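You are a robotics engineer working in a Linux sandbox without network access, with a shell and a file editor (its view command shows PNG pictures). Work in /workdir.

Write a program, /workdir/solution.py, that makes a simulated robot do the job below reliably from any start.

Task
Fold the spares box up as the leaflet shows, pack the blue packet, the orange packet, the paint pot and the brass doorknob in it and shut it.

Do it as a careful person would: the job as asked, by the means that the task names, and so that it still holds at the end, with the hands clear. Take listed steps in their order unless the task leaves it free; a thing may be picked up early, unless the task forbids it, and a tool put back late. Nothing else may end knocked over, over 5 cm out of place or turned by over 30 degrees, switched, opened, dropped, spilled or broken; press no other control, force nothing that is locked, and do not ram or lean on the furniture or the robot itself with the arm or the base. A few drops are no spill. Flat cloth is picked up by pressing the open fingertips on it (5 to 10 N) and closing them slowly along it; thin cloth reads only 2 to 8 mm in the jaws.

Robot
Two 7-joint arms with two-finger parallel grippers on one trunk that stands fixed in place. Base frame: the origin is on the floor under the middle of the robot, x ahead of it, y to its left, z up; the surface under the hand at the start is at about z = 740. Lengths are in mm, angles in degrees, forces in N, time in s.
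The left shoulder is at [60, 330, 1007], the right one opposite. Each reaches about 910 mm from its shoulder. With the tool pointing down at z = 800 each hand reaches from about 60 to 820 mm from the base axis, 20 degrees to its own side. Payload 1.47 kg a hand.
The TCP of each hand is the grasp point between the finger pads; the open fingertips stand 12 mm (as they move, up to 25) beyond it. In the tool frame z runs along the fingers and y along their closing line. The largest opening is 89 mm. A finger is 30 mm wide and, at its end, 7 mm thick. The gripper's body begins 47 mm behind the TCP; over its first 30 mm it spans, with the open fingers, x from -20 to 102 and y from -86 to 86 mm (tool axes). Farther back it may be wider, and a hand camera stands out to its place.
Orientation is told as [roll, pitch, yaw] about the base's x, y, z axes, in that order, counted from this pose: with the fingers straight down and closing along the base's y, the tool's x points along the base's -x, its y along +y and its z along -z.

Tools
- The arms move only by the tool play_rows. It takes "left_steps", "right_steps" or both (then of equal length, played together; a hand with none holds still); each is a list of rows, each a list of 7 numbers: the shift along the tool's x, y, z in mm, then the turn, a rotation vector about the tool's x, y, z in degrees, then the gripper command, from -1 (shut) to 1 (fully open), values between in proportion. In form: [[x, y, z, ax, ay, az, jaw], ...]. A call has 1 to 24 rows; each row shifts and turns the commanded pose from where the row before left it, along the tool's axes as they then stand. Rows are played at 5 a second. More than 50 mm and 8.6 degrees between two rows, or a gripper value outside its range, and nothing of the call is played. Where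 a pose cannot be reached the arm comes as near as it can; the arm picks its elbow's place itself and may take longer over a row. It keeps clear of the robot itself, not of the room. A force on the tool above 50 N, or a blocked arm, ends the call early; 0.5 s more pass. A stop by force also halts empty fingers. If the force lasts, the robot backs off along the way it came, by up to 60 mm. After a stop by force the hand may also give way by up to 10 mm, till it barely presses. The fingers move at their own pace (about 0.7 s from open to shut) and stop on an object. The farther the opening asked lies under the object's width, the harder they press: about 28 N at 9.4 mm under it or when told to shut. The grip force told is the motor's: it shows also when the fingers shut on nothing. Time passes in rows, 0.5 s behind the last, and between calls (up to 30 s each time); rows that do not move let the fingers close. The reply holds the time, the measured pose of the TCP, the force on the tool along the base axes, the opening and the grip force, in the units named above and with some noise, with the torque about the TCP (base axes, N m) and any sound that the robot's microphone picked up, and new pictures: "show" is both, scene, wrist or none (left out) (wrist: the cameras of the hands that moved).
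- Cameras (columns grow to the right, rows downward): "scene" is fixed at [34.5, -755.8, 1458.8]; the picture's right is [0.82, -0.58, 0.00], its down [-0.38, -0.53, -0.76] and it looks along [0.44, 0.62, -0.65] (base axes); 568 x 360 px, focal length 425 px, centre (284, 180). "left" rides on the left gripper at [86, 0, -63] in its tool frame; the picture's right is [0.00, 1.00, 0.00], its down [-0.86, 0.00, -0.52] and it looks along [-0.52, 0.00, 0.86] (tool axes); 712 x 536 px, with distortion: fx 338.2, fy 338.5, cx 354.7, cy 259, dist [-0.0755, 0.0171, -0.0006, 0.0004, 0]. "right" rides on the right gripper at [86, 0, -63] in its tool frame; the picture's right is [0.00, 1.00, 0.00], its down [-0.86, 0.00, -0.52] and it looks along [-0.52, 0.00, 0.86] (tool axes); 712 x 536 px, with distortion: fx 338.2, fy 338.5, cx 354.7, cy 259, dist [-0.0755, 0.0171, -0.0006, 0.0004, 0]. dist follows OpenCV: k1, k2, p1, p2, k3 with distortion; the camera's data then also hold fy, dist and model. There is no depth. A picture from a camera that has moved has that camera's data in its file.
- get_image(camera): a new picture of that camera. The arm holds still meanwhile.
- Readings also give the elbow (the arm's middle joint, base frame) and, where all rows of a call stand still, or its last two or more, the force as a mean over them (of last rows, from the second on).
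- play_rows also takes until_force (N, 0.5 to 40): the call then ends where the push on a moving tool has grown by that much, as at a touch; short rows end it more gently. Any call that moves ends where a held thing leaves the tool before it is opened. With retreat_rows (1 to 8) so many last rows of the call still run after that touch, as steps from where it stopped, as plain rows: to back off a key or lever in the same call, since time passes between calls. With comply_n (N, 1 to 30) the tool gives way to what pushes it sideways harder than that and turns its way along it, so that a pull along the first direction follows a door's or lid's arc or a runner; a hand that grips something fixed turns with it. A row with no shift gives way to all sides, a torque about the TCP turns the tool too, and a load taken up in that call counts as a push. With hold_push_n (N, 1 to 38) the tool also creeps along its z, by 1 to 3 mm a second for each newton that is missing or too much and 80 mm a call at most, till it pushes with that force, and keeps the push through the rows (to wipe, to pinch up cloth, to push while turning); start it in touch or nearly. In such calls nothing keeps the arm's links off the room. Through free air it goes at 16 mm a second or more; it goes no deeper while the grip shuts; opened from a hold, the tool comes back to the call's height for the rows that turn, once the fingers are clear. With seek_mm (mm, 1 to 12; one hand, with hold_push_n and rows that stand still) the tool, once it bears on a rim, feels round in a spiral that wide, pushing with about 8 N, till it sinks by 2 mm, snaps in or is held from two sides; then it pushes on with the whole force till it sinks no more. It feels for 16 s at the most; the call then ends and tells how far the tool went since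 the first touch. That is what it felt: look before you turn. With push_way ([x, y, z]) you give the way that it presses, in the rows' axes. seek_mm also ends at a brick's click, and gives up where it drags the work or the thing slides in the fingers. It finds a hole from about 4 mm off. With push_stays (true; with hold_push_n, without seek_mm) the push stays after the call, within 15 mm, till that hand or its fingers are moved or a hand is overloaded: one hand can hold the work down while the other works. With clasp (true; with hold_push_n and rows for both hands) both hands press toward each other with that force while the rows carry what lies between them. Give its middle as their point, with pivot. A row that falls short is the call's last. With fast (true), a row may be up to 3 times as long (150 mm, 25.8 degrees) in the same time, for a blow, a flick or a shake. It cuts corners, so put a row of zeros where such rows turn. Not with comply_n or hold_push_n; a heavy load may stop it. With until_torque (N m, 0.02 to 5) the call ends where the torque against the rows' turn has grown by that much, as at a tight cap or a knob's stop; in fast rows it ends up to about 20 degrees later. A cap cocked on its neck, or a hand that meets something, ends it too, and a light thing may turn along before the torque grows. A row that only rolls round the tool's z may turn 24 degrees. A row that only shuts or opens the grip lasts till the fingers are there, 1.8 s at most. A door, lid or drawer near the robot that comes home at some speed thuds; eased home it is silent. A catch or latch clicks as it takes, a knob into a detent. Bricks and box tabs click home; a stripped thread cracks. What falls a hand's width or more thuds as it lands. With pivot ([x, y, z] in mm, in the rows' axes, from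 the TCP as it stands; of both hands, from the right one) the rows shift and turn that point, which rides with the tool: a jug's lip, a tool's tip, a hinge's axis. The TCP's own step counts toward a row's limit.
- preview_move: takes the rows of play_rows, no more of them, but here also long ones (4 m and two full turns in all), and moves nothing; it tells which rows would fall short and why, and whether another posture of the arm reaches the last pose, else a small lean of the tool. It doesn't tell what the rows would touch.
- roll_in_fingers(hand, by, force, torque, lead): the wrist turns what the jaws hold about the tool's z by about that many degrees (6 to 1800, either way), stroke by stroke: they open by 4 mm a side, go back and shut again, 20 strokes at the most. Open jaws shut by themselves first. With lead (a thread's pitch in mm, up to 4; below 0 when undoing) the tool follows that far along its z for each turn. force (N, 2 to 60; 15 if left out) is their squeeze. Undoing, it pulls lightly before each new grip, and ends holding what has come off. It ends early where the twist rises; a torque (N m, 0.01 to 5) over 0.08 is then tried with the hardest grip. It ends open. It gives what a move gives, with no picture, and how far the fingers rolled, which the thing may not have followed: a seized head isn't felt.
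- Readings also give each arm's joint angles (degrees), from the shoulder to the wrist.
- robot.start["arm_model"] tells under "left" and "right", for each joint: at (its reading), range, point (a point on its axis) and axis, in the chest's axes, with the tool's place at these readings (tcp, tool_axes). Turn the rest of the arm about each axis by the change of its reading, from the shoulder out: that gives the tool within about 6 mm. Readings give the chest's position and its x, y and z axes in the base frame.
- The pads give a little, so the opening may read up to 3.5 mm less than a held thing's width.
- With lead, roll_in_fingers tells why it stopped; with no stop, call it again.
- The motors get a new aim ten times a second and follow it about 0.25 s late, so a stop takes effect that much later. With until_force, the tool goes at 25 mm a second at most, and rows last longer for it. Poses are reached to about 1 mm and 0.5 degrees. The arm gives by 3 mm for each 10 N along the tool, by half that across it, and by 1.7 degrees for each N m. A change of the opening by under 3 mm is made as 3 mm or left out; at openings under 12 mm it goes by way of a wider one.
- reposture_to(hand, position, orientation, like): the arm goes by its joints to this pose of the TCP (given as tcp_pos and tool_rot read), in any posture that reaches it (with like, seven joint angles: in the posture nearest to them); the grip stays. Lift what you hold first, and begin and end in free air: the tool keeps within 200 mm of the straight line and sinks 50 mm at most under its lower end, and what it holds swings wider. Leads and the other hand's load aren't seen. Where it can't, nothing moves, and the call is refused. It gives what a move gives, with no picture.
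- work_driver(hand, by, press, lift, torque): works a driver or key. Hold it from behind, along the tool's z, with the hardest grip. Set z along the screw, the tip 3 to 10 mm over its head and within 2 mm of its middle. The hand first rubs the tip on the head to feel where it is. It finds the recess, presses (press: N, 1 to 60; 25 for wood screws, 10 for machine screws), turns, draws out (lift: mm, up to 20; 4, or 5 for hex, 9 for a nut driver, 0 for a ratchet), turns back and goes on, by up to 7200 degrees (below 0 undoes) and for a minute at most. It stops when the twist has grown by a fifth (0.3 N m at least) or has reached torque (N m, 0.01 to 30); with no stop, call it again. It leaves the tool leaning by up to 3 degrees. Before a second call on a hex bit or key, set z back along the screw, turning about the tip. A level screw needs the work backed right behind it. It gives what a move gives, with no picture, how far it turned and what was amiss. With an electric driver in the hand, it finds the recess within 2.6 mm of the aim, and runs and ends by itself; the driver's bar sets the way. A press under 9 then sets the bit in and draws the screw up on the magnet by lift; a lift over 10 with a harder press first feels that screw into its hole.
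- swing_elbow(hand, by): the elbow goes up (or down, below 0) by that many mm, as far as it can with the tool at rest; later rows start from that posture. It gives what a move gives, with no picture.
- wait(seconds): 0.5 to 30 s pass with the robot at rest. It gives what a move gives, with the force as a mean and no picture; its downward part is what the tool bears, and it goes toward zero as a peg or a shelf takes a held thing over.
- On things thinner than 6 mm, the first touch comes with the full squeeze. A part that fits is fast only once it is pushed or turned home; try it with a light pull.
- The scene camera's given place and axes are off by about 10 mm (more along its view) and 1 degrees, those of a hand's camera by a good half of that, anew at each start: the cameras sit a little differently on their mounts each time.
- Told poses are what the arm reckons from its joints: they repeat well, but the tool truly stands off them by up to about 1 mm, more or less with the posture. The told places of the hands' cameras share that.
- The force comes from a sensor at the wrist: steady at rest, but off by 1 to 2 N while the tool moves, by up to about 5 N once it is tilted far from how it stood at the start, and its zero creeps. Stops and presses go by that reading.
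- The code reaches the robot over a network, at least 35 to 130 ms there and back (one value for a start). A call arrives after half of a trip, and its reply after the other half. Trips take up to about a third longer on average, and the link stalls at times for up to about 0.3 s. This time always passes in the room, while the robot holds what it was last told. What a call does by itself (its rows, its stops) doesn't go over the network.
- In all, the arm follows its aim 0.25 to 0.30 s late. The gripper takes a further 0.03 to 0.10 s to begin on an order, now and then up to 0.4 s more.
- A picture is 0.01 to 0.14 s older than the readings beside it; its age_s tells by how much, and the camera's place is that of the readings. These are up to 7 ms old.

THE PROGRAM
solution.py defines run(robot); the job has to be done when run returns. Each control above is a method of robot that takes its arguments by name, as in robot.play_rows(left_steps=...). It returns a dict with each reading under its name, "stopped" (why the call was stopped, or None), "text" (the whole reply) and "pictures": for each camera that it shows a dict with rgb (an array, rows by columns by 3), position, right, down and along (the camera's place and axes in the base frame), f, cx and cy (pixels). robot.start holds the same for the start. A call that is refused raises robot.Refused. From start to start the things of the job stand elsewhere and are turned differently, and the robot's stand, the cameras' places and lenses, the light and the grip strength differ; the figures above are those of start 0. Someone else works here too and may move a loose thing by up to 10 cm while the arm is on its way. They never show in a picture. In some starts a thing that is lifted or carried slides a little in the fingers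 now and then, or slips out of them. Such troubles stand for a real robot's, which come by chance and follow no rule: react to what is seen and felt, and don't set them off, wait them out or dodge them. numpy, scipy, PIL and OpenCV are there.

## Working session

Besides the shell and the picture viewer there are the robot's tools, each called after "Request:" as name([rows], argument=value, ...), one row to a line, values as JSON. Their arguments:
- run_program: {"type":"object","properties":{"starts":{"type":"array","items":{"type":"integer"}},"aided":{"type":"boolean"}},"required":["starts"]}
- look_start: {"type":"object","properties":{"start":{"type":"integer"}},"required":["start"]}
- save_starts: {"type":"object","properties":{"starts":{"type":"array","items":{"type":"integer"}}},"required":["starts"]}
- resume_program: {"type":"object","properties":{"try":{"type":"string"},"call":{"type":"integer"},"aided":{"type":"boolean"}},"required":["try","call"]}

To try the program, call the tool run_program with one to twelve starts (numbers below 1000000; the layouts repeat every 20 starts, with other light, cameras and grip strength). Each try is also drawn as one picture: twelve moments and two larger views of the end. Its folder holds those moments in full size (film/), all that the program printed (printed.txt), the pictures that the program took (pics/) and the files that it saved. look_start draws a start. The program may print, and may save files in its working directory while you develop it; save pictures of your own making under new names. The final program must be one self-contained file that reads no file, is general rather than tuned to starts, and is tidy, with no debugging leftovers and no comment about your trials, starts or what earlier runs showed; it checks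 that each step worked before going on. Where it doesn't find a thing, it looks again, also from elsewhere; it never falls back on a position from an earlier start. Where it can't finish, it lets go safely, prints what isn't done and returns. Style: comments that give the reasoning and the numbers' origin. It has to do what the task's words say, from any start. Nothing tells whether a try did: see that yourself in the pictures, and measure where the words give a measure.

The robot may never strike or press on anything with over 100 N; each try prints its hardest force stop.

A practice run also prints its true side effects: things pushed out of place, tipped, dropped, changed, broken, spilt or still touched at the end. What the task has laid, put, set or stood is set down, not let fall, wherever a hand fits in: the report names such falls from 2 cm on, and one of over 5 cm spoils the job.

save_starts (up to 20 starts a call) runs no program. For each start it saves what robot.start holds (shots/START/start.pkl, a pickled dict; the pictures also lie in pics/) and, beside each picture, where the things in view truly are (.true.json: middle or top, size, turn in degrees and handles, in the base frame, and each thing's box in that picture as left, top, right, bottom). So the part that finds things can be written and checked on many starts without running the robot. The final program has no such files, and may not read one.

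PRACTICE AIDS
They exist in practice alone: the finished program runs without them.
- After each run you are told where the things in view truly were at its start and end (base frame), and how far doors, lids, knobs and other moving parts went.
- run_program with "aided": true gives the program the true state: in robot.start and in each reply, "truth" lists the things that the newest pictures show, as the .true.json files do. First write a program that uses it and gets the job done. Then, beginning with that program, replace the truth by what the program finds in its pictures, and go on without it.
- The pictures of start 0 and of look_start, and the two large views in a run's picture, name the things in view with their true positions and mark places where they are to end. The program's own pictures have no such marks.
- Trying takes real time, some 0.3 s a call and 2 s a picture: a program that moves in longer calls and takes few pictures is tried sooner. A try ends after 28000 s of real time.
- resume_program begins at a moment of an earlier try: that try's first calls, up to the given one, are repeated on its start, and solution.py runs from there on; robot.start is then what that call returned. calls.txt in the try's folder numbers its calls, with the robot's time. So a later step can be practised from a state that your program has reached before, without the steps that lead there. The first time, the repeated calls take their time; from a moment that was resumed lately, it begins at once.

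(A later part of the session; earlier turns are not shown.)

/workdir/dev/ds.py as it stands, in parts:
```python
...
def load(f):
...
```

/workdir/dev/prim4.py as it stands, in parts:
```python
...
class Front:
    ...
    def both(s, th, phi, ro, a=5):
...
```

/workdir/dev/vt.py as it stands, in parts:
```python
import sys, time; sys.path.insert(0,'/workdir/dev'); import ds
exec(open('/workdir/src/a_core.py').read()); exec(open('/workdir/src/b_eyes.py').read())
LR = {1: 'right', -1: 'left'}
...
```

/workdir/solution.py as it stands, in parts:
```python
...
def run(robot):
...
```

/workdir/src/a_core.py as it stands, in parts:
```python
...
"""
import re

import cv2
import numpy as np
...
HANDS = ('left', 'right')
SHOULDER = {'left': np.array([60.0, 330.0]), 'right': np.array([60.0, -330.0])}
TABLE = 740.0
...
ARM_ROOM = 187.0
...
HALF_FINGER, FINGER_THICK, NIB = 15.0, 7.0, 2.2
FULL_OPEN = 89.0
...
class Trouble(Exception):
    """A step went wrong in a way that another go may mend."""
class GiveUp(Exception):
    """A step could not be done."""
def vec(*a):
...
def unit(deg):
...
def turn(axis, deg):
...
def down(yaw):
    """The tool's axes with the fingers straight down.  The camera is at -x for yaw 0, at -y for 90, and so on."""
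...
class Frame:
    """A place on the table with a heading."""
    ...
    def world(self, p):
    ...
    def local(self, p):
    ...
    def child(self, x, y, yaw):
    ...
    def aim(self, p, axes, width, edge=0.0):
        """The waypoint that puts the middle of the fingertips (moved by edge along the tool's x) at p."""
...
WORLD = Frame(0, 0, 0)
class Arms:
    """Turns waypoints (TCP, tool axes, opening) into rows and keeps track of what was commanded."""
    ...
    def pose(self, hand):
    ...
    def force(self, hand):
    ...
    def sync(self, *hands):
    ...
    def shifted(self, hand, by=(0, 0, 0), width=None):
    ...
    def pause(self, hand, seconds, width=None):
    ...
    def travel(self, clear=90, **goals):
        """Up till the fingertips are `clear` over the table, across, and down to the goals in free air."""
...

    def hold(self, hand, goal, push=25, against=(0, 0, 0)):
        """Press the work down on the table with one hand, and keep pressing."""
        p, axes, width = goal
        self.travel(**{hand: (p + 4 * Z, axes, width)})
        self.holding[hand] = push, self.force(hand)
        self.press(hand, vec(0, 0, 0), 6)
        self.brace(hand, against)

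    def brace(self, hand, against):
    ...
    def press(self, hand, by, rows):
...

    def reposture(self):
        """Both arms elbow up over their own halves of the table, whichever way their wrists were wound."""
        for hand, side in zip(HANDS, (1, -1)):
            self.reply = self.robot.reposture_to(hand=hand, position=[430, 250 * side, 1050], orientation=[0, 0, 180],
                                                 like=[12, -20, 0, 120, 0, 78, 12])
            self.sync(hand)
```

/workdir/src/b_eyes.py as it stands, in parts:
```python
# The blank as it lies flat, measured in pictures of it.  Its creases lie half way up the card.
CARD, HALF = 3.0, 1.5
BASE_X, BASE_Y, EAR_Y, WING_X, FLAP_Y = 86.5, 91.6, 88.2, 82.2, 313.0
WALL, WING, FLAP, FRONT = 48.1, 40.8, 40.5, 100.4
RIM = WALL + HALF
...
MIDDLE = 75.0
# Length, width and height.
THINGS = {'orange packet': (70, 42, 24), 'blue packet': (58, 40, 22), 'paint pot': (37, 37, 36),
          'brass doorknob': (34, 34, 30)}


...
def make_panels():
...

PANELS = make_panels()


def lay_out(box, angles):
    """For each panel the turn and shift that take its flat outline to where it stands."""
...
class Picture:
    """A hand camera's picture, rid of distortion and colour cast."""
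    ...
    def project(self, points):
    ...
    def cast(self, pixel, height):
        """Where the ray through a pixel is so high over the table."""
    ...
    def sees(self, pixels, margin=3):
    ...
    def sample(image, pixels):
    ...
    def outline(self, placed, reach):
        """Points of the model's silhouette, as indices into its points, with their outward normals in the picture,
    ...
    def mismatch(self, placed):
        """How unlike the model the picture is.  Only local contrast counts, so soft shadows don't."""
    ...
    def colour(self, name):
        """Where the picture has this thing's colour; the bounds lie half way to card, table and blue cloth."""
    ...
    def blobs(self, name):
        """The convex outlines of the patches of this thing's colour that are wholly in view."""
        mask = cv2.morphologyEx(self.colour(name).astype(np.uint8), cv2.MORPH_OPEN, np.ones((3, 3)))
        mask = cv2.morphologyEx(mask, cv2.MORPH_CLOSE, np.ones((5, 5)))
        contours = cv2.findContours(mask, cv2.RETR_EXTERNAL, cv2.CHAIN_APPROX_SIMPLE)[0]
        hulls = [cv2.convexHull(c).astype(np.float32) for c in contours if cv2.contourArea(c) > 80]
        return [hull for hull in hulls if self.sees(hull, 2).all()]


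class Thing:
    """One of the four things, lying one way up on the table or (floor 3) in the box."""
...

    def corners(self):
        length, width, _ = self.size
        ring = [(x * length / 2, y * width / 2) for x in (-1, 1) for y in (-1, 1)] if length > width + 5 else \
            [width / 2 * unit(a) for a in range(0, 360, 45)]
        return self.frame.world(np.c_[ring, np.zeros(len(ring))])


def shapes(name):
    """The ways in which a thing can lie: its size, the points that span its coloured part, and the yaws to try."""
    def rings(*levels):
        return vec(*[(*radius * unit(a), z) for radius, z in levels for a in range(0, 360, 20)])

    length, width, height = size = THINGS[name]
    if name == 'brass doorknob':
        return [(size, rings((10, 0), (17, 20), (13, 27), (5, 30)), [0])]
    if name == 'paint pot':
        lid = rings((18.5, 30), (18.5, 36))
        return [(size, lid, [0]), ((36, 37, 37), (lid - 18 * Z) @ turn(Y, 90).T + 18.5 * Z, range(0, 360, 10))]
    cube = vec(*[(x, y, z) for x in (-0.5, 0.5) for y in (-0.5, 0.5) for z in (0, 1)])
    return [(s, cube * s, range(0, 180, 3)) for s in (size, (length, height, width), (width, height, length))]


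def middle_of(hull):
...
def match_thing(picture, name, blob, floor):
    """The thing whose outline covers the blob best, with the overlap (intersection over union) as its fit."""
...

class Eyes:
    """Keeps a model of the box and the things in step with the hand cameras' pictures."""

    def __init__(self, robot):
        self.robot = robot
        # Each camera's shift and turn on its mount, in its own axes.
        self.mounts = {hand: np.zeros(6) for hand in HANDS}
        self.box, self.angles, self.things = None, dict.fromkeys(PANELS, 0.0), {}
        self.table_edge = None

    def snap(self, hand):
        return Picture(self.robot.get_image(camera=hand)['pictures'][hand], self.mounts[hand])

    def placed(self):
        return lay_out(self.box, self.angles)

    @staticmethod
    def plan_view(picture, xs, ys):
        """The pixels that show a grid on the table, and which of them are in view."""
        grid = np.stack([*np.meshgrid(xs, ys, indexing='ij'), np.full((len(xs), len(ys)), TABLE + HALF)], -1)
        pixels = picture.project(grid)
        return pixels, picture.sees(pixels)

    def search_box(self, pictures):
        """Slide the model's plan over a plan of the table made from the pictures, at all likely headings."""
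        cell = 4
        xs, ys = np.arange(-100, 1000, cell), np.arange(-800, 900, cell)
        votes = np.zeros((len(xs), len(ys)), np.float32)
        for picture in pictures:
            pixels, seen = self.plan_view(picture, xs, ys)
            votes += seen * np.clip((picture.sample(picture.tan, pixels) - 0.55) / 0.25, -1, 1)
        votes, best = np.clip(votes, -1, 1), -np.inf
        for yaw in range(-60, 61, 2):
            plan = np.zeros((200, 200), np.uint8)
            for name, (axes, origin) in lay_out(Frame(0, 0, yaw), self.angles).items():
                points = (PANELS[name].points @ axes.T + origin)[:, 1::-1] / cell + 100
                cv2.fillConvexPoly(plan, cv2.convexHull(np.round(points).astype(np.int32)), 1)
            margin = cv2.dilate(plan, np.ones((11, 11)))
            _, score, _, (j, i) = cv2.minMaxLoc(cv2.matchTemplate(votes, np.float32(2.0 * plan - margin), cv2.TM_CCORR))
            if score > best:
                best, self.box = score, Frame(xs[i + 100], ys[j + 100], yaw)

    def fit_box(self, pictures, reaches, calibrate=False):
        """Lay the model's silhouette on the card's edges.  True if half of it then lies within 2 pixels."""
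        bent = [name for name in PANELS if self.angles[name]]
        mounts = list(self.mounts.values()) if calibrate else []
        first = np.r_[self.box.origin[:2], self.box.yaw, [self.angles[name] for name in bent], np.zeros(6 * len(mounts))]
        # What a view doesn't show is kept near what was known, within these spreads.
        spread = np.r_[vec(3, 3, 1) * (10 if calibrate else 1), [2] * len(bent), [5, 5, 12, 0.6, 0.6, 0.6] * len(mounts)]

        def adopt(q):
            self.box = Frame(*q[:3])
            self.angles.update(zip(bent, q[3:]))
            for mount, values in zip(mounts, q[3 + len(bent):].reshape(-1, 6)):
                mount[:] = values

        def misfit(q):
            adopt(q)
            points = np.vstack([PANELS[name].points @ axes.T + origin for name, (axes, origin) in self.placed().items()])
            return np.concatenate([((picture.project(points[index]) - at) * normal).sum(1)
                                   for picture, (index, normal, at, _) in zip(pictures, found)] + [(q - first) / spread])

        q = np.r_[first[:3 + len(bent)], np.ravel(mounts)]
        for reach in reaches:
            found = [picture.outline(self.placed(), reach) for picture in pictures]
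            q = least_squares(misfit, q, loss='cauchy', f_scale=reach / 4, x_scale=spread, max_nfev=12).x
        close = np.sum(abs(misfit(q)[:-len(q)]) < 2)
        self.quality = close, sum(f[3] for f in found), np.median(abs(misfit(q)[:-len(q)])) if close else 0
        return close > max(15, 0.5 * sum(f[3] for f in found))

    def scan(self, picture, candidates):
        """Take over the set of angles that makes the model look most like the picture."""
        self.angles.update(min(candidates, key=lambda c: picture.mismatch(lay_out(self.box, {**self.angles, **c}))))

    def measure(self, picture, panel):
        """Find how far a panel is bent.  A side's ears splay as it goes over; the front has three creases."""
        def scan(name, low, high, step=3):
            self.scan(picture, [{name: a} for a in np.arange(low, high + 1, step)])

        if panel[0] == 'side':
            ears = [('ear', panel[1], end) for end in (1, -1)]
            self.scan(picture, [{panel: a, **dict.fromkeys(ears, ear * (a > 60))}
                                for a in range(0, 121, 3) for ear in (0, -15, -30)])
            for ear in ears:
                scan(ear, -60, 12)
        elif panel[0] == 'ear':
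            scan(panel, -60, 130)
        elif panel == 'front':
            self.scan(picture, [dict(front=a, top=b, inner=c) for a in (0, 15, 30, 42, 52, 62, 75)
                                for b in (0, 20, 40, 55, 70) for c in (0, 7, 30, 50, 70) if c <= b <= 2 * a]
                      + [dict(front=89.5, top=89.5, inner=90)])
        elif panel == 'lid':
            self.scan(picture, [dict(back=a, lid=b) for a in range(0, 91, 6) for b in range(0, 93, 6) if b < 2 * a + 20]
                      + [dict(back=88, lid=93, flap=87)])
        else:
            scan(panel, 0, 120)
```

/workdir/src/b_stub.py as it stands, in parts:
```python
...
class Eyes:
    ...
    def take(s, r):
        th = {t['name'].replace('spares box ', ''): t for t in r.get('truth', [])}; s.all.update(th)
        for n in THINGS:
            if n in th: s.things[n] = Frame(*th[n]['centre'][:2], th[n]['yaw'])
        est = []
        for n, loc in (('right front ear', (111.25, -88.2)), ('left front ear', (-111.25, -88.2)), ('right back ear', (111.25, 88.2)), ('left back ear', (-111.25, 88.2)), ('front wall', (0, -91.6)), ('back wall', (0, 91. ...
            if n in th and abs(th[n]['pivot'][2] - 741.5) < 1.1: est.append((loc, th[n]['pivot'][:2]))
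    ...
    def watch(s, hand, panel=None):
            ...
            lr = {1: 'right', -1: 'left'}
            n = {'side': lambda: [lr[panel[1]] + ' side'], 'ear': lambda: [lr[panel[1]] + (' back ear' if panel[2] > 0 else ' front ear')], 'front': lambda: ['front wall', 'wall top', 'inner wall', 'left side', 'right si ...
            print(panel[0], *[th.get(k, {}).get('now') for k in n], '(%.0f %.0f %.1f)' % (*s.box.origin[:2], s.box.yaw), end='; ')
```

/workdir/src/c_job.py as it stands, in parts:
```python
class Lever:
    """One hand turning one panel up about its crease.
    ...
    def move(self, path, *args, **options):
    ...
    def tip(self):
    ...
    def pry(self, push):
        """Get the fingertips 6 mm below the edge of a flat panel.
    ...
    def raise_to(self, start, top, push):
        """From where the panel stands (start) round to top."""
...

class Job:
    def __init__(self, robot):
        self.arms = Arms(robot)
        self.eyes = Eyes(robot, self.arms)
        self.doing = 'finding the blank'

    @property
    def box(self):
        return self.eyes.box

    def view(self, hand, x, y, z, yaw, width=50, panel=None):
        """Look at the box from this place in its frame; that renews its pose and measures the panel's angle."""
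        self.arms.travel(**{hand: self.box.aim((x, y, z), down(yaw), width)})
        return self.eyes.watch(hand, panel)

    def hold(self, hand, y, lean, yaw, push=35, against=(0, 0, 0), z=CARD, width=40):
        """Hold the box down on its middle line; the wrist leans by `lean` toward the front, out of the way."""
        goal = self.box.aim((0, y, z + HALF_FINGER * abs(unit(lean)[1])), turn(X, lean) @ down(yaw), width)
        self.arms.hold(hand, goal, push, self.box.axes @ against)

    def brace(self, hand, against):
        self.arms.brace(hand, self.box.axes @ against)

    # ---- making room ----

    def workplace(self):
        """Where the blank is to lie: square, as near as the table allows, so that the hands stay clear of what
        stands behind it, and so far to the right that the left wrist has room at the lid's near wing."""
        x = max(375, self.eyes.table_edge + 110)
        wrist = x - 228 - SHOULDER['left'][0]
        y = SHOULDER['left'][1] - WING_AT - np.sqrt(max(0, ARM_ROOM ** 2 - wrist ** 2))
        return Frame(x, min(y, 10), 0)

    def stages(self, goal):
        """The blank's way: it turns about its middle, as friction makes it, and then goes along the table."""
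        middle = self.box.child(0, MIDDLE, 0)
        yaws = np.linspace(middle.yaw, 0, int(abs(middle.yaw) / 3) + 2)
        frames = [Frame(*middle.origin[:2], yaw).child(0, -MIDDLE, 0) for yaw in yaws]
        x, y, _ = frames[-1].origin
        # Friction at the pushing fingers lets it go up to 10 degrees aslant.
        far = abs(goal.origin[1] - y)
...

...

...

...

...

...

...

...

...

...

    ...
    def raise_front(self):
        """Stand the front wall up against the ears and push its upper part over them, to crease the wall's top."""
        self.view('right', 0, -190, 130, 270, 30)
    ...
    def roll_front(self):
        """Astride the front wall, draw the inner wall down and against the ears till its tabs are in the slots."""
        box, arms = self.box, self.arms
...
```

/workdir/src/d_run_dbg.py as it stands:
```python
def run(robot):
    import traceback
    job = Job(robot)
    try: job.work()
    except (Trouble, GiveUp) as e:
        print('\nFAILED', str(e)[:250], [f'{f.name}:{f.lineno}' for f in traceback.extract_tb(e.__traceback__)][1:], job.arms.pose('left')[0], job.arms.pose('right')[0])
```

```bash
cd /workdir && ls shots | head -30 | tr '\n' ' '; python3 - <<'EOF'
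import json,glob,numpy as np
for s in range(20):
    th={}
    for f in glob.glob(f'shots/{s}/**/*.true.json',recursive=True):
        d=json.load(open(f)); d=d if isinstance(d,list) else d.get('things',d)
        for t in d: th[t['name']]=t
    P={n:np.array(th[n]['centre'][:2]) for n in ('blue packet','orange packet','paint pot','brass doorknob') if n in th}
    ds=[np.linalg.norm(a-b) for i,a in enumerate(P.values()) for b in list(P.values())[i+1:]]
    lf=th.get('spares box leaflet',{})
    print(s,[tuple(p.round().astype(int).tolist()) for p in P.values()],'shoulder',round(min(np.linalg.norm(p-(60,-330)) for p in P.values())),'gap',round(min(ds)),'leaf',lf.get('centre'),lf.get('yaw'),lf.get('size'))
EOF
grep -h -i "moved\|someone\|slip" runs/*/printed.txt | cut -c1-160 | head
```

```text
0 1 10 11 12 13 14 15 16 17 18 19 2 3 4 5 6 7 8 9 0 [(622, -232), (368, -450), (613, -321), (423, -282)] shoulder 331 gap 89 leaf [735.0, 200.0, 873.0] -88.0 [420.0, 193.0, 265.0]
1 [(607, -370), (577, -211), (505, -300), (416, -390)] shoulder 361 gap 114 leaf None None None
2 [(433, -122), (338, -240), (261, -43), (339, -99)] shoulder 292 gap 96 leaf None None None
3 [(485, -519), (407, -416), (573, -592), (521, -420)] shoulder 357 gap 105 leaf None None None
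4 [(402, -390), (581, -309), (476, -292), (450, -218)] shoulder 347 gap 78 leaf None None None
5 [(424, -98), (509, -212), (317, -47), (257, -86)] shoulder 314 gap 72 leaf [632.0, 421.0, 873.0] -80.0 [420.0, 193.0, 265.0]
6 [(434, -324), (430, -229), (245, -61), (261, -203)] shoulder 238 gap 95 leaf None None None
7 [(403, -170), (346, -52), (476, -149), (582, -33)] shoulder 378 gap 76 leaf None None None
8 [(351, -160), (310, -248), (246, -54), (338, -87)] shoulder 263 gap 74 leaf None None None
9 [(366, -435), (473, -287), (401, -204), (350, -277)] shoulder 295 gap 89 leaf [698.0, 191.0, 873.0] -92.0 [420.0, 193.0, 265.0]
10 [(401, -95), (458, -276), (296, -163), (275, -232)] shoulder 236 gap 72 leaf None None None
11 [(486, -296), (467, -187), (432, -425), (285, -185)] shoulder 268 gap 111 leaf None None None
12 [(466, -208), (262, -276), (533, -169), (366, -118)] shoulder 209 gap 78 leaf None None None
13 [(297, -275), (396, -316), (446, -419), (564, -181)] shoulder 243 gap 107 leaf None None None
14 [(266, -100), (421, -226), (277, -198), (397, -78)] shoulder 254 gap 99 leaf None None None
15 [(317, -295), (472, -150), (297, -193), (411, -43)] shoulder 259 gap 104 leaf None None None
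16 [(481, -375), (652, -366), (406, -273), (499, -309)] shoulder 351 gap 68 leaf None None None
17 [(580, -334), (617, -209), (370, -455), (425, -243)] shoulder 334 gap 130 leaf None None None
18 [(279, -123), (334, -225), (584, -5), (359, -305)] shoulder 293 gap 84 leaf None None None
19 [(417, -248), (430, -153), (319, -167), (321, -76)] shoulder 306 gap 91 leaf None None None
Refused: row 1 steps farther than a row can; nothing moved
```

```bash
cd /workdir && cat > dev/knob.py <<'EOF'
exec(open('/workdir/dev/vt.py').read())
import pickle
tiles=[]
for r,i in (('042_start2',0),('042_start2',1),('042_start2',8),('042_start2',11),('042_start10',1),('042_start10',8),('039_start6',1),('039_start6',8),('042_start3',8),('042_start2',46)):
    D=ds.run(r); d=D[i]; p=Picture(d['pic'],pickle.load(open(f'/workdir/runs/{r}/mounts.pk','rb'))[d['hand']])
    u,v=p.project(vec(*d['truth']['brass doorknob']['centre'])).round().astype(int); h=24 if i not in (11,46) else 48
    im=np.clip(p.rgb-8,0,255).astype('u1'); m=p.colour('brass doorknob')
    a=cv2.resize(im[v-h:v+h,u-h:u+h],(144,144),interpolation=cv2.INTER_CUBIC); b=cv2.resize((m[v-h:v+h,u-h:u+h]*255).astype('u1'),(144,144),interpolation=0)
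    tiles.append(np.vstack([a,np.dstack([b]*3)]))
cv2.imwrite('/workdir/a.png',np.hstack(tiles)[:,:,::-1])
EOF
python3 dev/knob.py
```

```text
(no output)
```

View /workdir/a.png

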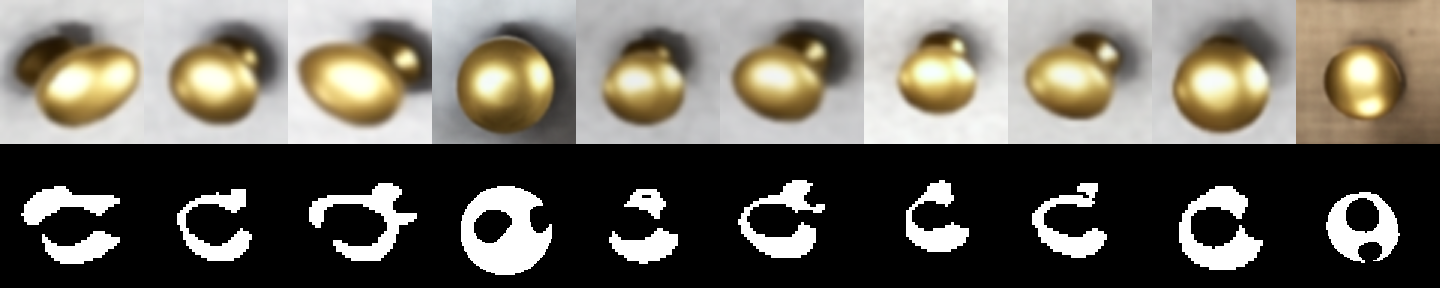

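```bash
cd /workdir && cp src/b_eyes.py dev/b_eyes_v1.py && cp src/c_job.py dev/c_job_v1.py && mv src/b_stub.py dev/b_stub.py && python3 - <<'EOF'
import re
s=open('src/b_eyes.py').read()
s=s.replace('''# Length, width and height.
THINGS = {'orange packet': (70, 42, 24), 'blue packet': (58, 40, 22), 'paint pot': (37, 37, 36),
          'brass doorknob': (34, 34, 30)}
''','''# Length, width and height, in the order in which the task lists the things.
THINGS = {'blue packet': (58, 40, 22), 'orange packet': (70, 42, 24), 'paint pot': (37, 37, 36),
          'brass doorknob': (34, 34, 30)}
# A grid over all of the table that the arms can reach.
CELL = 4
GRID = np.stack(np.meshgrid(np.arange(-100, 1000, CELL), np.arange(-800, 900, CELL), TABLE, indexing='ij'), -1)[:, :, 0]
''')
s=s.replace('''        mask = cv2.morphologyEx(mask, cv2.MORPH_CLOSE, np.ones((5, 5)))
        contours = cv2.findContours(mask, cv2.RETR_EXTERNAL, cv2.CHAIN_APPROX_SIMPLE)[0]
        hulls = [cv2.convexHull(c).astype(np.float32) for c in contours if cv2.contourArea(c) > 80]
        return [hull for hull in hulls if self.sees(hull, 2).all()]
''','''        # Print and highlights cut a patch in pieces, so pieces that lie near each other count as one.
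        count, groups = cv2.connectedComponents(cv2.dilate(mask, np.ones((13, 13))))
        groups *= mask
        hulls = [cv2.convexHull(np.float32(np.argwhere(groups == k)[:, ::-1]))
                 for k in np.flatnonzero(np.bincount(groups.ravel()) > 40)[1:]]
        return [hull for hull in hulls if cv2.contourArea(hull) > 80 and self.sees(hull, 2).all()]
''').replace('count, groups = cv2.connectedComponents(cv2.dilate(mask, np.ones((13, 13))))','groups = cv2.connectedComponents(cv2.dilate(mask, np.ones((13, 13))))[1]')
a=s.index('    def corners(self):'); b=s.index('def shapes(name):')
s=s[:a]+'''    def rim(self):
        """Points round its top."""
        length, width, height = self.size
        ring = vec(*[unit(a) for a in range(0, 360, 9)])
        if length != width:
            ring /= abs(ring).max(1, keepdims=True)
        return self.frame.world(np.c_[ring * (length / 2, width / 2), np.full(len(ring), self.floor + height)])


'''+s[b:]
a=s.index('class Eyes:')
s=s[:a]+'''class Eyes:
    """Keeps a model of the table, the box and the things in step with the hand cameras' pictures."""

    def __init__(self, robot):
        self.robot = robot
        # Each camera's shift and turn on its mount, in its own axes.
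        self.mounts = {hand: np.zeros(6) for hand in HANDS}
        self.box, self.angles, self.things = None, dict.fromkeys(PANELS, 0.0), {}
        self.bare = np.zeros(GRID.shape[:2], bool)

    def snap(self, hand):
        return Picture(self.robot.get_image(camera=hand)['pictures'][hand], self.mounts[hand])

    # ---- the table ----

    def read_table(self, picture):
        """The bare table is grey, and even in the arm's shadow half as bright as elsewhere."""
        pixels = picture.project(GRID)
        rgb = picture.sample(picture.rgb, pixels)
        self.bare |= picture.sees(pixels) & (np.ptp(np.log(rgb), axis=2) < 0.13) & (rgb[..., 1] > picture.white[1] / 2)

    def table_edge(self):
        """The x of the near edge, which runs along y: there the share of bare cells steps up."""
        steps = np.convolve(self.bare.sum(1), [1] * 4 + [-1] * 4, 'same')
        return GRID[steps.argmax(), 0, 0] - CELL / 2

    def is_bare(self, p, radius):
        return self.bare[np.linalg.norm(GRID[..., :2] - p, axis=2) < radius].mean() > 0.97

    # ---- the box ----

    def placed(self, **angles):
        return lay_out(self.box, self.angles)

    def search_box(self, pictures):
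        """Slide the model's plan over a plan of the table made from the pictures, at all likely headings."""
        votes = np.zeros(GRID.shape[:2], np.float32)
        for picture in pictures:
            pixels = picture.project(GRID)
            votes += picture.sees(pixels) * np.clip((picture.sample(picture.tan, pixels) - 0.55) / 0.25, -1, 1)
        votes, best = np.clip(votes, -1, 1), (0, None)
        for yaw in range(-60, 61, 2):
            plan = np.zeros((200, 200), np.uint8)
            for name, (axes, origin) in lay_out(Frame(0, 0, yaw), self.angles).items():
                points = (PANELS[name].points @ axes.T + origin)[:, 1::-1] / CELL + 100
                cv2.fillConvexPoly(plan, cv2.convexHull(np.round(points).astype(np.int32)), 1)
            pattern = np.float32(2.0 * plan - cv2.dilate(plan, np.ones((11, 11))))
            _, score, _, (j, i) = cv2.minMaxLoc(cv2.matchTemplate(votes, pattern / abs(pattern).sum(), cv2.TM_CCORR))
            if score > best[0]:
                best = score, Frame(*GRID[i + 100, j + 100, :2], yaw)
        # A perfect match of the card and of a 20 mm margin round it scores 1.
        self.score = best[0]
        if best[0] > 0.55:
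            self.box = best[1]
        return best[0] > 0.55

    def fit_box(self, pictures, reaches, calibrate=False):
        """Lay the model's silhouette on the card's edges.  True if half of it then lies within 2 pixels."""
        bent = [name for name in PANELS if self.angles[name]]
        mounts = list(self.mounts.values()) if calibrate else []
        first = np.r_[self.box.origin[:2], self.box.yaw, [self.angles[name] for name in bent], np.zeros(6 * len(mounts))]
        # What a view doesn't show is kept near what was known, within these spreads.
        spread = np.r_[vec(3, 3, 1) * (10 if calibrate else 1), [2] * len(bent), [5, 5, 12, 0.6, 0.6, 0.6] * len(mounts)]

        def misfits(q):
            self.box = Frame(*q[:3])
            self.angles.update(zip(bent, q[3:]))
            for mount, values in zip(mounts, q[3 + len(bent):].reshape(-1, 6)):
                mount[:] = values
            points = np.vstack([PANELS[name].points @ axes.T + origin for name, (axes, origin) in self.placed().items()])
            return [((picture.project(points[index]) - at) * normal).sum(1)
                    for picture, (index, normal, at, _) in zip(pictures, found)]

        q = np.r_[first[:3 + len(bent)], np.ravel(mounts)]
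        for reach in reaches:
            found = [picture.outline(self.placed(), reach) for picture in pictures]
            q = least_squares(lambda q: np.concatenate(misfits(q) + [(q - first) / spread]), q,
                              loss='cauchy', f_scale=reach / 4, x_scale=spread, max_nfev=12).x
            misfit = misfits(q)
        self.quality = [(int(np.sum(abs(m) < 2)), f[3]) for m, f in zip(misfit, found)]
        return all(np.sum(abs(m) < 2) > max(12, sought / 2) for m, (*_, sought) in zip(misfit, found))

    def likeliest(self, picture, candidates, count=1):
        """The sets of angles that make the model look most like the picture."""
        return sorted(candidates, key=lambda c: picture.mismatch(lay_out(self.box, {**self.angles, **c})))[:count]

    def guesses(self, picture, panel):
        """How far a panel may be bent.  A side's ears splay as it goes over; the front has three creases."""
        def scan(name, low, high, fixed):
            return self.likeliest(picture, [{**fixed, name: a} for a in range(low, high + 1, 3)])[0]

        if panel[0] == 'side':
            ears = [('ear', panel[1], end) for end in (1, -1)]
            guess, = self.likeliest(picture, [{panel: a, **dict.fromkeys(ears, ear * (a > 60))}
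                                              for a in range(0, 121, 3) for ear in (0, -15, -30)])
            return [scan(ears[1], -60, 12, scan(ears[0], -60, 12, guess))]
        if panel == 'front':
            return self.likeliest(picture, [dict(front=a, top=b, inner=c) for a in (15, 30, 42, 52, 62, 72, 80)
                                            for b in (0, 20, 40, 55, 70, 85) for c in (0, 7, 30, 50, 70)
                                            if c <= b <= 2 * a], 3) + [FLAT_FRONT, LATCHED]
        if panel == 'lid':
            return self.likeliest(picture, [dict(back=a, lid=b) for a in range(0, 91, 6) for b in range(0, 85, 6)
                                            if b < 2 * a + 20], 3) + [SHUT]
        return [scan(panel, -60 if panel[0] == 'ear' else 0, 129, {})]

    def settle(self, picture, guesses):
        """Fit the model from each of these sets of angles, and keep the outcome that is most like the picture."""
        box, angles, outcomes = self.box, self.angles, []
        for guess in guesses:
            self.box, self.angles = box, {**angles, **guess}
            fits = self.fit_box([picture], (14, 7, 4))
            outcomes.append((not fits, picture.mismatch(self.placed()), self.box, self.angles))
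        failed, _, self.box, self.angles = min(outcomes, key=lambda outcome: outcome[:2])
        if failed:
            self.box, self.angles = box, angles
        return not failed

    def watch(self, picture, panel=None):
        """Renew the box's place, and the panel's angle.  Each is found better once the other is known."""
        if panel is None:
            return self.settle(picture, [{}])
        return any([self.settle(picture, [{}] + self.guesses(picture, panel)) for _ in range(2)])

    # ---- the things ----

    def sight(self, picture, name):
        """The best match for a thing on the table or in the box, or None."""
        matches = []
        for blob in picture.blobs(name):
            p = picture.cast(middle_of(blob), 20)
            x, y, _ = self.box.local(p)
            if 150 < p[0] < 800 and abs(p[1]) < 720:
                matches.append(match_thing(picture, name, blob, CARD * (abs(x) < BASE_X and -BASE_Y < y < FLAP_Y)))
        return max((thing for thing in matches if thing.fit > 0.5), key=lambda thing: thing.fit, default=None)

    def obstacles(self, name):
        """Points on the tops of the other things and on all card that stands."""
        card = np.vstack([PANELS[n].points @ axes.T + origin for n, (axes, origin) in self.placed().items()])
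        return np.vstack([card[card[:, 2] > TABLE + 10]] + [t.rim() for n, t in self.things.items() if n != name])


'''
s=s.replace('def placed(self, **angles):','def placed(self):')
s=s.replace('''PANELS = make_panels()
''','''PANELS = make_panels()
FLAT_FRONT, LATCHED = dict(front=0, top=0, inner=0), dict(front=89.5, top=89.5, inner=90)
SHUT = dict(back=88, lid=92, flap=87)
''')
open('src/b_eyes.py','w').write(s)

s=open('src/a_core.py').read()
s=s.replace('''    def hold(self, hand, goal, push=25, against=(0, 0, 0)):
        """Press the work down on the table with one hand, and keep pressing."""
        p, axes, width = goal
        self.travel(**{hand: (p + 4 * Z, axes, width)})
        self.holding[hand] = push, self.force(hand)
        self.press(hand, vec(0, 0, 0), 6)
        self.brace(hand, against)
''','''    def hold(self, hand, goal, push, against):
        """Press the work down on the table with one hand, and keep pressing."""
        p, axes, width = goal
        if hand not in self.holding or np.linalg.norm(self.pose(hand)[0] - p) > 12:
            self.travel(**{hand: (p + 4 * Z, axes, width)})
            self.holding[hand] = push, self.force(hand)
            self.press(hand, vec(0, 0, 0), 6)
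        self.brace(hand, against)
''')
s=s.replace('''    def reposture(self):''','''    def let_go(self):
        """Open a little and go straight up, out of whatever the fingers were in."""
        self.holding.clear()
        for hand in HANDS:
            self.sync(hand)
            rise, width = max(0, TABLE + 130 - self.tip(hand)[2]), min(self.width(hand) + 20, FULL_OPEN)
            with suppress(Trouble):
                self.move(15, rows=3, **{hand: [self.shifted(hand, min(rise, 2) * Z, width),
                                                self.shifted(hand, rise * Z, width)]})
            self.sync(hand)

    def reposture(self):''')
s=s.replace('import re\n','import re\nfrom contextlib import suppress\n')
s=s.replace('position=[430, 250 * side, 1050]','position=[430, 250 * side, 1050]')
open('src/a_core.py','w').write(s)

s=open('src/c_job.py').read()
a=s.index('class Job:')
lever=s[:a]
open('src/c_job.py','w').write(lever+'''class Job:
    # Where the things go in the box: that leaves the fingers room beside them, and the wings and the flap theirs.
    PLACES = dict(zip(THINGS, ((-35, 35), (35, 35), (35, -35), (-35, -35))))
    # The middle of a wing's straight edge.
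    WING_AT = 232
    # A nib slips off the cut edge under a push of less than about 8 N, and shoves the box at 12 N.
    PUSHES = 9, 8, 10, 9, 8.5, 9.5, 9

    def __init__(self, robot):
        self.arms, self.eyes = Arms(robot), Eyes(robot)
        self.doing, self.edge, self.goal, self.dropped = 'finding the blank', None, None, set()

    @property
    def box(self):
        return self.eyes.box

    def ensure(self, what, done, step):
        """Repeat a step, which is told how hard to pry, till a look shows that it is done."""
        for push in (*self.PUSHES, None):
            try:
                self.doing = what
                if done():
                    return
                if push:
                    step(push)
            except Trouble as trouble:
                print(f'{what}: {trouble}'[:150])
                self.arms.let_go()
        raise GiveUp('it does not come right')

    # ---- looking ----

    def find_box(self):
        """Look from high up, and from more places till the box is found."""
        pictures = []
        for x, y in ((430, 250), (330, 160), (500, 330)):
            self.arms.travel(250, left=WORLD.aim((x, y, 300), down(180), 89), right=WORLD.aim((x, -y, 300), down(180), 89))
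            pictures += [self.eyes.snap(hand) for hand in HANDS]
            if self.eyes.search_box(pictures):
                self.eyes.fit_box(pictures, (16, 8))
                return
        raise GiveUp('the box is nowhere to be seen')

    def calibrate(self):
        """The cameras sit up to 20 mm off their told places.  Views of the flat blank from all round show how."""
        for _ in range(3):
            self.find_box()
            pictures = []
            for left, right, z, yaw in ((230, -110, 260, 270), (325, -165, 110, 270), (230, -110, 150, 180),
                                        (325, -165, 110, 90), (230, -110, 200, 90)):
                with suppress(Trouble):
                    self.arms.travel(left=self.box.aim((0, left, z), down(yaw), 89),
                                     right=self.box.aim((0, right, z), down(yaw), 89))
                pictures += [self.eyes.snap(hand) for hand in HANDS]
            if self.eyes.fit_box(pictures, (24, 12, 6, 4), calibrate=True):
                return
        raise GiveUp('the views of the blank do not agree')

    def view(self, hand, x, y, z, yaw, width=50, panel=None):
        """Look at the box from this place in its frame; that renews its pose and measures the panel's angle."""
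        for _ in range(3):
            self.arms.travel(**{hand: self.box.aim((x, y, z), down(yaw), width)})
            picture = self.eyes.snap(hand)
            if self.eyes.watch(picture, panel):
                return picture
            self.find_box()
        raise GiveUp('the box does not look as it should')

    def angle(self, panel, *place):
        self.view(*place, panel=panel)
        return self.eyes.angles[panel]

    def park_left(self):
        self.arms.travel(left=WORLD.aim((350, 380, 250), down(180), 40))

    def look_round(self):
        """Find the things from above the table's right half; while one is missing, look from more places."""
        self.park_left()
        seen = {}
        for k, place in enumerate(((350, -330), (570, -330), (570, -60), (350, -60), (450, -560), (420, 130))):
            self.arms.travel(right=WORLD.aim((*place, 280), down(180), 89))
            picture = self.eyes.snap('right')
            self.eyes.read_table(picture)
            for name in THINGS:
                thing = self.eyes.sight(picture, name)
                if thing and (name not in seen or thing.fit > seen[name].fit):
                    seen[name] = thing
            if k and len(seen) == len(THINGS):
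                self.eyes.things = seen
                return
        raise GiveUp('not found: ' + ', '.join(name for name in THINGS if name not in seen))

    def spot(self, name):
        """Measure a thing from close above.  If it is gone from there, find it anew."""
        for _ in range(5):
            _, frame, _, opening = self.best_grip(name)
            self.arms.travel(right=self.over(frame, (35, 0, 110), opening))
            picture = self.eyes.snap('right')
            seen = {other: self.eyes.sight(picture, other) for other in THINGS}
            self.eyes.things.update({other: thing for other, thing in seen.items() if thing and thing.fit > 0.7})
            if seen[name] is not self.eyes.things[name]:
                self.look_round()
            elif np.linalg.norm(seen[name].frame.origin - frame.origin) < 25:
                return
        raise GiveUp(f'the {name} cannot be made out')

    # ---- carrying ----

    @staticmethod
    def over(frame, p, width):
        """A waypoint of the right hand with the fingers down.  Near its shoulder the wrist leans out of the way."""
        away = (frame.world(p) - (*SHOULDER['right'], 0)) * (1, 1, 0)
        lean = np.clip((230 - np.linalg.norm(away)) / 4, 0, 15)
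        axis = np.cross(Z, away) @ frame.axes / np.linalg.norm(away)
        return frame.aim(p + 0.4 * lean * Z, turn(axis, lean) @ down(0), width)

    @staticmethod
    def room(frame, opening, obstacles):
        """How far the open fingers, standing on the table, keep from the obstacles.  They thicken upward."""
        x, y, z = abs(frame.local(obstacles)).T
        return np.maximum(x - HALF_FINGER, y - opening / 2 - FINGER_THICK - 0.28 * z).min()

    def best_grip(self, name, any_way=False):
        """Room, frame, the thing's width there and the opening.  Only a packet's narrow way fits into the box."""
        thing, obstacles, grips = self.eyes.things[name], self.eyes.obstacles(name), []
        length, width, _ = thing.size
        ways = [(yaw, width) for yaw in range(105, 271, 15)] if length == width else \\
            [(thing.frame.yaw, width), (thing.frame.yaw + 90, length)][:1 + any_way]
        for yaw, across in ways:
            frame = Frame(*thing.frame.origin[:2], 100 + (yaw - 100) % 180)
            for opening in np.minimum((across + 26, across + 12), FULL_OPEN):
                grips.append((self.room(frame, opening, obstacles), frame, across, opening))
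        return max(grips, key=lambda g: min(g[0], 7) + (g[3] - g[2]) / 5 - g[2] / 20 - abs(g[1].yaw - 180) / 100)

    def carry(self, name, grip, place, floor):
        """Take a thing, carry it 10 mm over all that stands and set it down by feel."""
        arms, thing, (_, here, width, opening) = self.arms, self.eyes.things[name], grip
        clear = self.eyes.obstacles(name)[:, 2].max() - TABLE + 10
        # 4 mm under the width holds with 10 to 19 N, which the cartons bear.  The round brass needs and bears more.
        shut = width - (10 if name == 'brass doorknob' else 4)
        arms.travel(right=self.over(here, (0, 0, clear + 10), opening))
        if arms.move(20, right=self.over(here, (0, 0, thing.floor + 5), shut)[:2] + (opening,), until_force=8):
            raise Trouble('the fingers came down on something')
        arms.pause('right', 1, shut)
        if arms.width('right') < shut + 1.2:
            raise Trouble('the grip is empty')
        self.dropped.add(name)
        arms.move(30, carrying=True, right=[self.over(here, (0, 0, 5 + clear), shut), self.over(place, (0, 0, 5 + clear), shut),
                                            self.over(place, (0, 0, floor + 16), shut)])
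        arms.move(2, right=self.over(place, (0, 0, floor + 1), shut), until_force=3, carrying=True)
        if arms.width('right') > shut + 1.2:
            self.dropped.remove(name)
        arms.sync('right')
        arms.pause('right', 0.6, width + 14)
        arms.move(right=arms.shifted('right', 75 * Z))
        self.eyes.things[name] = Thing(place.child(0, 0, thing.frame.yaw - here.yaw), thing.size, floor)

    def pick_and_place(self, name, place):
        """Carry a thing to its place in the box or, with no place, aside.  A cramped thing is freed first."""
        self.spot(name)
        things = self.eyes.things
        if self.best_grip(name, not place)[0] < 0:
            nearest = sorted(things, key=lambda n: np.linalg.norm(things[n].frame.origin - things[name].frame.origin))
            name, place = max(nearest[:2], key=lambda n: self.best_grip(n, True)[0]), None
            self.spot(name)
        grip = self.best_grip(name, not place)
        self.carry(name, grip, place or self.free_spot(name), CARD if place else 0)

    # ---- making room ----

    def workplace(self):
        """Where the blank is to lie: square, and as near as the arms allow, clear of what stands behind it.

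        Its near side must lie wholly on the table with room for a finger, or else well over the edge.  And it lies
        so far to the right that the left wrist has room at the lid's near wing."""
        x = max(375, self.edge + (110 if self.edge > 255 else 152))
        wrist = x - 228 - SHOULDER['left'][0]
        y = SHOULDER['left'][1] - self.WING_AT - np.sqrt(max(0, ARM_ROOM ** 2 - wrist ** 2))
        return Frame(x, min(y, 10), 0)

    def stages(self):
        """The blank's way: it turns about its middle, as friction makes it, and then goes along the table."""
        middle, goal = self.box.child(0, MIDDLE, 0), self.goal.origin
        yaws = np.linspace(middle.yaw, 0, int(abs(middle.yaw) / 3) + 2)
        frames = [Frame(*middle.origin[:2], yaw).child(0, -MIDDLE, 0) for yaw in yaws]
        x, y, _ = frames[-1].origin
        # Friction at the pushing fingers lets it go up to 10 degrees aslant.
        far = abs(goal[1] - y)
        end = np.clip(goal[0], x - 0.17 * far, x + 0.17 * far), goal[1]
        return frames + [Frame(*q, 0) for q in np.linspace((x, y), end, int(far / 22) + 2)]

    def in_the_way(self, p):
        """Whether a thing at p would be met by the sliding blank, or by the fingers that work round it."""
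        x, y, _ = self.goal.local(p)
        return (abs(x) < 240 and y > -285) or any(
            (abs(x) < 185 and y > -240) or (abs(x) < 135 and y > -285)
            for x, y, _ in (frame.local(p) for frame in self.stages()))

    def free_spot(self, name):
        """The nearest bare place beyond the blank's front with room for the fingers."""
        things = self.eyes.things
        spots = [vec(x, y, TABLE) for x in np.arange(max(300, self.edge + 70), self.edge + 340, 15)
                 for y in np.arange(self.goal.origin[1] - 310, -600, -15)]
        for spot in sorted(spots, key=lambda s: np.linalg.norm(s - things[name].frame.origin)):
            if (all(np.linalg.norm(spot - t.frame.origin) > 100 for n, t in things.items() if n != name)
                    and not self.in_the_way(spot + 20 * Y) and self.eyes.is_bare(spot[:2], 45)):
                return Frame(*spot[:2], 180)
        raise GiveUp(f'there is no free place for the {name}')

    def make_room(self):
        def hindering():
            return [name for name, thing in self.eyes.things.items() if self.in_the_way(thing.frame.origin)]

        def clear():
            self.look_round()
            self.edge = self.eyes.table_edge()
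            self.goal = self.workplace()
            return not hindering()

        def put_aside(_):
            for name in sorted(hindering(), key=lambda n: self.eyes.things[n].frame.origin[1]):
                self.pick_and_place(name, None)

        self.ensure('making room for the blank', clear, put_aside)

    def shove(self, frames, width, slack, **edges):
        """Take the blank through these frames with the fingers' narrow faces, since their backs ride up on card.

        For each hand: a point on an edge, the heading of that edge's outward normal, and the tool's yaw."""
        def at(frame, gap, z):
            return {hand: frame.aim((*(p + (HALF_FINGER + gap) * unit(heading)), z), down(yaw), width)
                    for hand, (p, heading, yaw) in edges.items()}

        self.arms.travel(60, **at(frames[0], 9, 10))
        self.arms.move(4, **at(frames[0], 9, 0.7))
        path = [at(frame, slack, 0.7) for frame in frames[:1] + frames + frames[-1:] * 2] + [at(frames[-1], 8, 0.7)]
        self.arms.move(**{hand: [p[hand] for p in path] for hand in HANDS})
        self.arms.move(**at(frames[-1], 8, 60))
        self.eyes.box = frames[-1]

    def slide_blank(self):
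        """A pressing finger grips card no better than the table does, so the blank is pushed by its edges."""
        def off_lengthwise():
            return abs(self.box.yaw) > 4 or not -25 < self.box.origin[1] - self.goal.origin[1] < 6

        def in_place():
            self.view('left', 0, 230, 240, 270, 80)
            self.view('right', 0, -150, 200, 270, 80)
            return not off_lengthwise() and abs(self.box.origin[0] - self.goal.origin[0]) < 6 and abs(self.box.yaw) < 2

        def slide(_):
            if off_lengthwise():
                self.shove(self.stages(), 80, 2, left=((0, FLAP_Y + FLAP), 90, 270), right=((0, -195.5), 270, 270))
                return
            x, y, _ = self.box.origin
            side = 1 if x > self.goal.origin[0] else -1
            frames = [Frame(*q) for q in np.linspace((x, y, self.box.yaw), (self.goal.origin[0], y, 0), 8)]
            heading = 90 - 74 * side
            self.shove(frames, 0, 0, left=((72 * side, 334), heading, heading), right=((83 * side, -172), 90 - 90 * side, 180))

        self.ensure('sliding the blank into place', in_place, slide)

    # ---- folding ----

    def hold(self, hand, y, lean, yaw, against=(0, 0, 0), push=35, z=CARD, width=40):
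        """Hold the box down on its middle line; the wrist leans by `lean` toward the front, out of the way."""
        goal = self.box.aim((0, y, z + HALF_FINGER * abs(unit(lean)[1])), turn(X, lean) @ down(yaw), width)
        self.arms.hold(hand, goal, push, self.box.axes @ against)

    def fold_side(self, side):
        panel, yaw = ('side', side), 90 - 90 * side

        def crease(push):
            self.hold('right', -40, 30, 90, (-5 * side, 0, 0))
            lever = Lever(self.arms, 'left', self.box.child(BASE_X * side, 20, yaw), WALL, 50)
            lever.crease(self.eyes.angles[panel], 162, push)

        self.ensure('folding a side up', lambda: self.angle(panel, 'left', 130 * side, 60, 130, yaw) > 78, crease)

    def fold_ear(self, side, end):
        """Sweep the ear round with one finger, then squeeze it back against its side between both."""
        hand = 'left' if end > 0 else 'right'

        def at(out, along, width, z=17):
            p = side * (BASE_X + out + width / 2), end * (EAR_Y + along + HALF_FINGER), z
            return self.box.aim(p, down(270), width)

        def behind(angle, radius, width):
            along, inward = radius * unit(angle) + HALF * unit(angle - 90)
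            return at(np.interp(angle, [70, 100], [FINGER_THICK + 2, 0]) - inward, along, width)

        def crease(_):
            self.hold(*(('right', -40, 30, 90) if end > 0 else ('left', 55, -30, 270)))
            # Bending the side over has splayed the ear outward by up to 40 degrees.
            self.arms.travel(75, **{hand: at(56, 22, 0, 60)})
            sweep = [behind(a, 36, w) for a, w in zip(range(0, 121, 20), (0, 0, 18, 35, 52, 52, 52))]
            self.arms.move(24, **{hand: [at(56, 22, 0), at(30, 26, 0)] + sweep})
            top = 157
            self.arms.move(rows=3, **{hand: behind(top, 42, 42 * unit(top)[1] - HALF * unit(top)[0] + HALF)})
            self.arms.pause(hand, 3.4)
            self.arms.move(**{hand: [behind(120, 36, 52)] * 2})
            self.arms.move(**{hand: [behind(90, 36, 52), at(-36, 24, 52), at(-36, 24, 52, 85)]})

        self.ensure('turning an ear in',
                    lambda: self.angle(('ear', side, end), hand, 45 * side, end * EAR_Y - 10, 130, 270) > 76, crease)

    def raise_front(self, push):
        """Stand the front wall up against the ears and push its upper part over them, to crease the wall's top."""
        self.hold('left', 55, -30, 270)
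        lever = Lever(self.arms, 'right', self.box.child(0, -BASE_Y, -90), FRONT, 30)
        lever.raise_to(self.eyes.angles['front'], 84, push)
        lever.felt[0] = 0
        over = [(0, RIM) + 43 * unit(90 + a) + HALF * unit(a) for a in (10, 25, 45, 65, 85)] + [(-58, 46), (-58, 35)]
        lever.move([lever.at(*p) for p in over], rows=4)
        self.arms.pause('right', 3)
        lever.move([lever.at(-55, 55), lever.at(-30, 95), lever.at(10, 120)], 20)

    def roll_front(self):
        """Astride the front wall, draw the inner wall down and against the ears till its tabs are in the slots."""
        self.hold('left', 0, -30, 270)
        box, arms = self.box, self.arms

        def at(y, z, width):
            """The inner finger's pad at y from the front wall's crease."""
            return box.aim((0, y - BASE_Y - width / 2, z), down(180), width)

        arms.travel(125, right=at(-36, 125, 44))
        arms.move(15, right=[at(y, z, 44) for y, z in ((-50, 110), (-45, 80), (0, 78), (20, 70), (33, 54))])
        arms.move(rows=2, right=[at(y, z, y + 3) for y, z in ((38, 39), (38, 28), (35, 19), (30, 13), (27, 10))])
        # The tabs scrape over the base on their way; a rising finger lifts them instead of jamming them.
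        arms.move(rows=5, right=[at(y, z, y + 2) for y, z in ((23, 14), (19, 18), (15, 21), (11, 24), (7, 26))])
        arms.move(rows=6, right=at(3.4, 27, 0))
        arms.move(rows=5, right=at(3.4, 14, 0), until_force=30)
        arms.move(rows=3, right=at(23.4, 22, 40))
        arms.move(right=at(23.4, 75, 40))
        arms.move(rows=4, right=at(3.4, 60, 0))
        arms.move(3, right=at(3.4, 40, 0), until_force=25)
        arms.move(right=at(3.4, 75, 0))

    def fold_front(self):
        """With its tabs out of the slots the wall springs back by 20 degrees or more."""
        self.ensure('rolling the front wall in', lambda: self.angle('front', 'right', 0, -150, 130, 270, 44) > 84,
                    lambda push: self.raise_front(push) if self.eyes.angles['top'] < 30 else self.roll_front())

    def fold_wing(self, side):
        panel, yaw = ('wing', side), 90 - 90 * side

        def crease(push):
            self.hold('right', 160, 42, 270, (-5 * side, 0, 0))
            lever = Lever(self.arms, 'left', self.box.child(WING_X * side, self.WING_AT, yaw), WING, 40)
            lever.crease(self.eyes.angles[panel], 163, push)

        self.ensure('folding a wing up', lambda: self.angle(panel, 'left', 125 * side, 260, 130, yaw, 40) > 86, crease)

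    def fold_flap(self):
        """The flap is only half creased: springing against the inner wall, it is what keeps the lid shut."""
        def crease(push):
            self.hold('right', 160, 42, 270, (0, -5, 0))
            lever = Lever(self.arms, 'left', self.box.child(0, FLAP_Y, 90), FLAP, 40, camera_in=False)
            lever.crease(self.eyes.angles['flap'], 108, push)

        self.ensure('folding the flap up', lambda: self.angle('flap', 'left', 0, 320, 130, 270, 40) > 48, crease)

    # ---- packing ----

    def is_packed(self, name):
        """In the box, clear of where the wings and the flap come in, and under the lid."""
        x, y, z = self.box.local(self.eyes.things[name].rim()).T
        return abs(x).max() < 76 and y.min() > -68 and y.max() < 86 and z.max() < RIM - HALF

    def place_in_box(self, name):
        """The thing's own place; if another thing has fallen there, the nearest one with room."""
        length, width, _ = self.eyes.things[name].size
        obstacles = self.eyes.obstacles(name)

        def merit(p):
            frame = self.box.child(*p, 270)
            x, y, _ = abs(frame.local(obstacles)).T
            room = min(self.room(frame, width + 14, obstacles) + 4, np.maximum(x - length / 2, y - width / 2).min())
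            return min(room, 3) - np.linalg.norm(np.subtract(p, self.PLACES[name])) / 100

        return self.box.child(*max(((x, y) for x in range(-35, 36, 5) for y in range(-45, 61, 5)
                                    if -63 < y - length / 2 and y + length / 2 < 80), key=merit), 270)

    def pack(self):
        def to_do():
            """A thing that fell is set down anew, if the fingers can get at it."""
            return [name for name in THINGS if not self.is_packed(name)
                    or (name in self.dropped and self.best_grip(name)[0] > 0)]

        def packed(names):
            picture = self.view('right', 0, -15, 170, 270, 89)
            seen = {name: self.eyes.sight(picture, name) for name in THINGS}
            self.eyes.things.update({name: thing for name, thing in seen.items() if thing and thing.fit > 0.7})
            return all(seen[name] and name not in to_do() for name in names)

        self.park_left()
        for count, name in enumerate(THINGS, 1):
            names = list(THINGS)[:count]
            self.ensure(f'packing the {name}', lambda: packed(names),
                        lambda _: self.pack_one(next((n for n in to_do() if n in names), name)))

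    def pack_one(self, name):
        self.pick_and_place(name, self.place_in_box(name))

    # ---- shutting ----

    def raise_lid(self, push):
        """Bring the lid over the box till its flap hangs just above the front wall."""
        arms, angles = self.arms, self.eyes.angles
        flat = angles['back'] + angles['lid'] < 20
        if flat:
            self.view('left', 0, 300, 130, 90, 40)
        self.hold('right', -BASE_Y - 3.4, 10, 90, push=28, z=RIM + HALF, width=60)
        reach = FLAP_Y - BASE_Y + HALF
        lever = Lever(arms, 'left', self.box.child(0, BASE_Y, 90), reach, 40)

        def under(angle, lean, overlap, press):
            edge = (0, HALF) + reach * unit(angle) + HALF * unit(angle - 90)
            return lever.at(*(edge - overlap * unit(max(90 - lean, angle)) - press * unit(-lean)), lean)

        def on_lid(angle, radius, lean):
            corner = min(0, 2 * HALF_FINGER * unit(-lean) @ unit(angle))
            return lever.at(*((0, RIM) + radius * unit(90 + angle) + (HALF - corner) * unit(angle)), lean)

        if flat:
            lever.pry(push)
            # Leaning far, the fingers carry the lid on their faces; pressed along itself it would buckle at its crease.
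            lever.move([under(*q) for q in ((3, 8, 7, 5), (5, 24, 7.5, 4.5), (8, 42, 10, 3), (15, 50, 18, 0),
                                            (30, 50, 25, 0), (45, 48, 25, 0), (60, 40, 25, 0), (75, 28, 25, 0))])
            lever.felt[0] = 0
        else:
            arms.travel(260, left=lever.at(235, 150, 25))
        lever.move([on_lid(0, 140, 25), on_lid(22, 140, 30)], 20)
        arms.travel(62, right=self.box.aim((0, -200, 62), down(90), 60))
        arms.travel(right=self.box.aim((0, -200, 130), down(180), 60))
        lever.move([on_lid(*q) for q in ((40, 125, 40), (55, 100, 50), (68, 75, 50), (73, 70, 50))], 10)
        over = dict(back=90, lid=70)
        if self.eyes.likeliest(self.eyes.snap('right'), [over, dict(back=0, lid=0)]) != [over]:
            raise Trouble('the lid has not come up')
        return lever

    def shut_lid(self, push):
        """One finger turns the flap in behind the front wall while the other presses the lid down."""
        arms, lever = self.arms, self.raise_lid(push)

        def astride(y, z, lean, width):
            """The lower finger's pad at (y, z); the upper one is to rest on the lid."""
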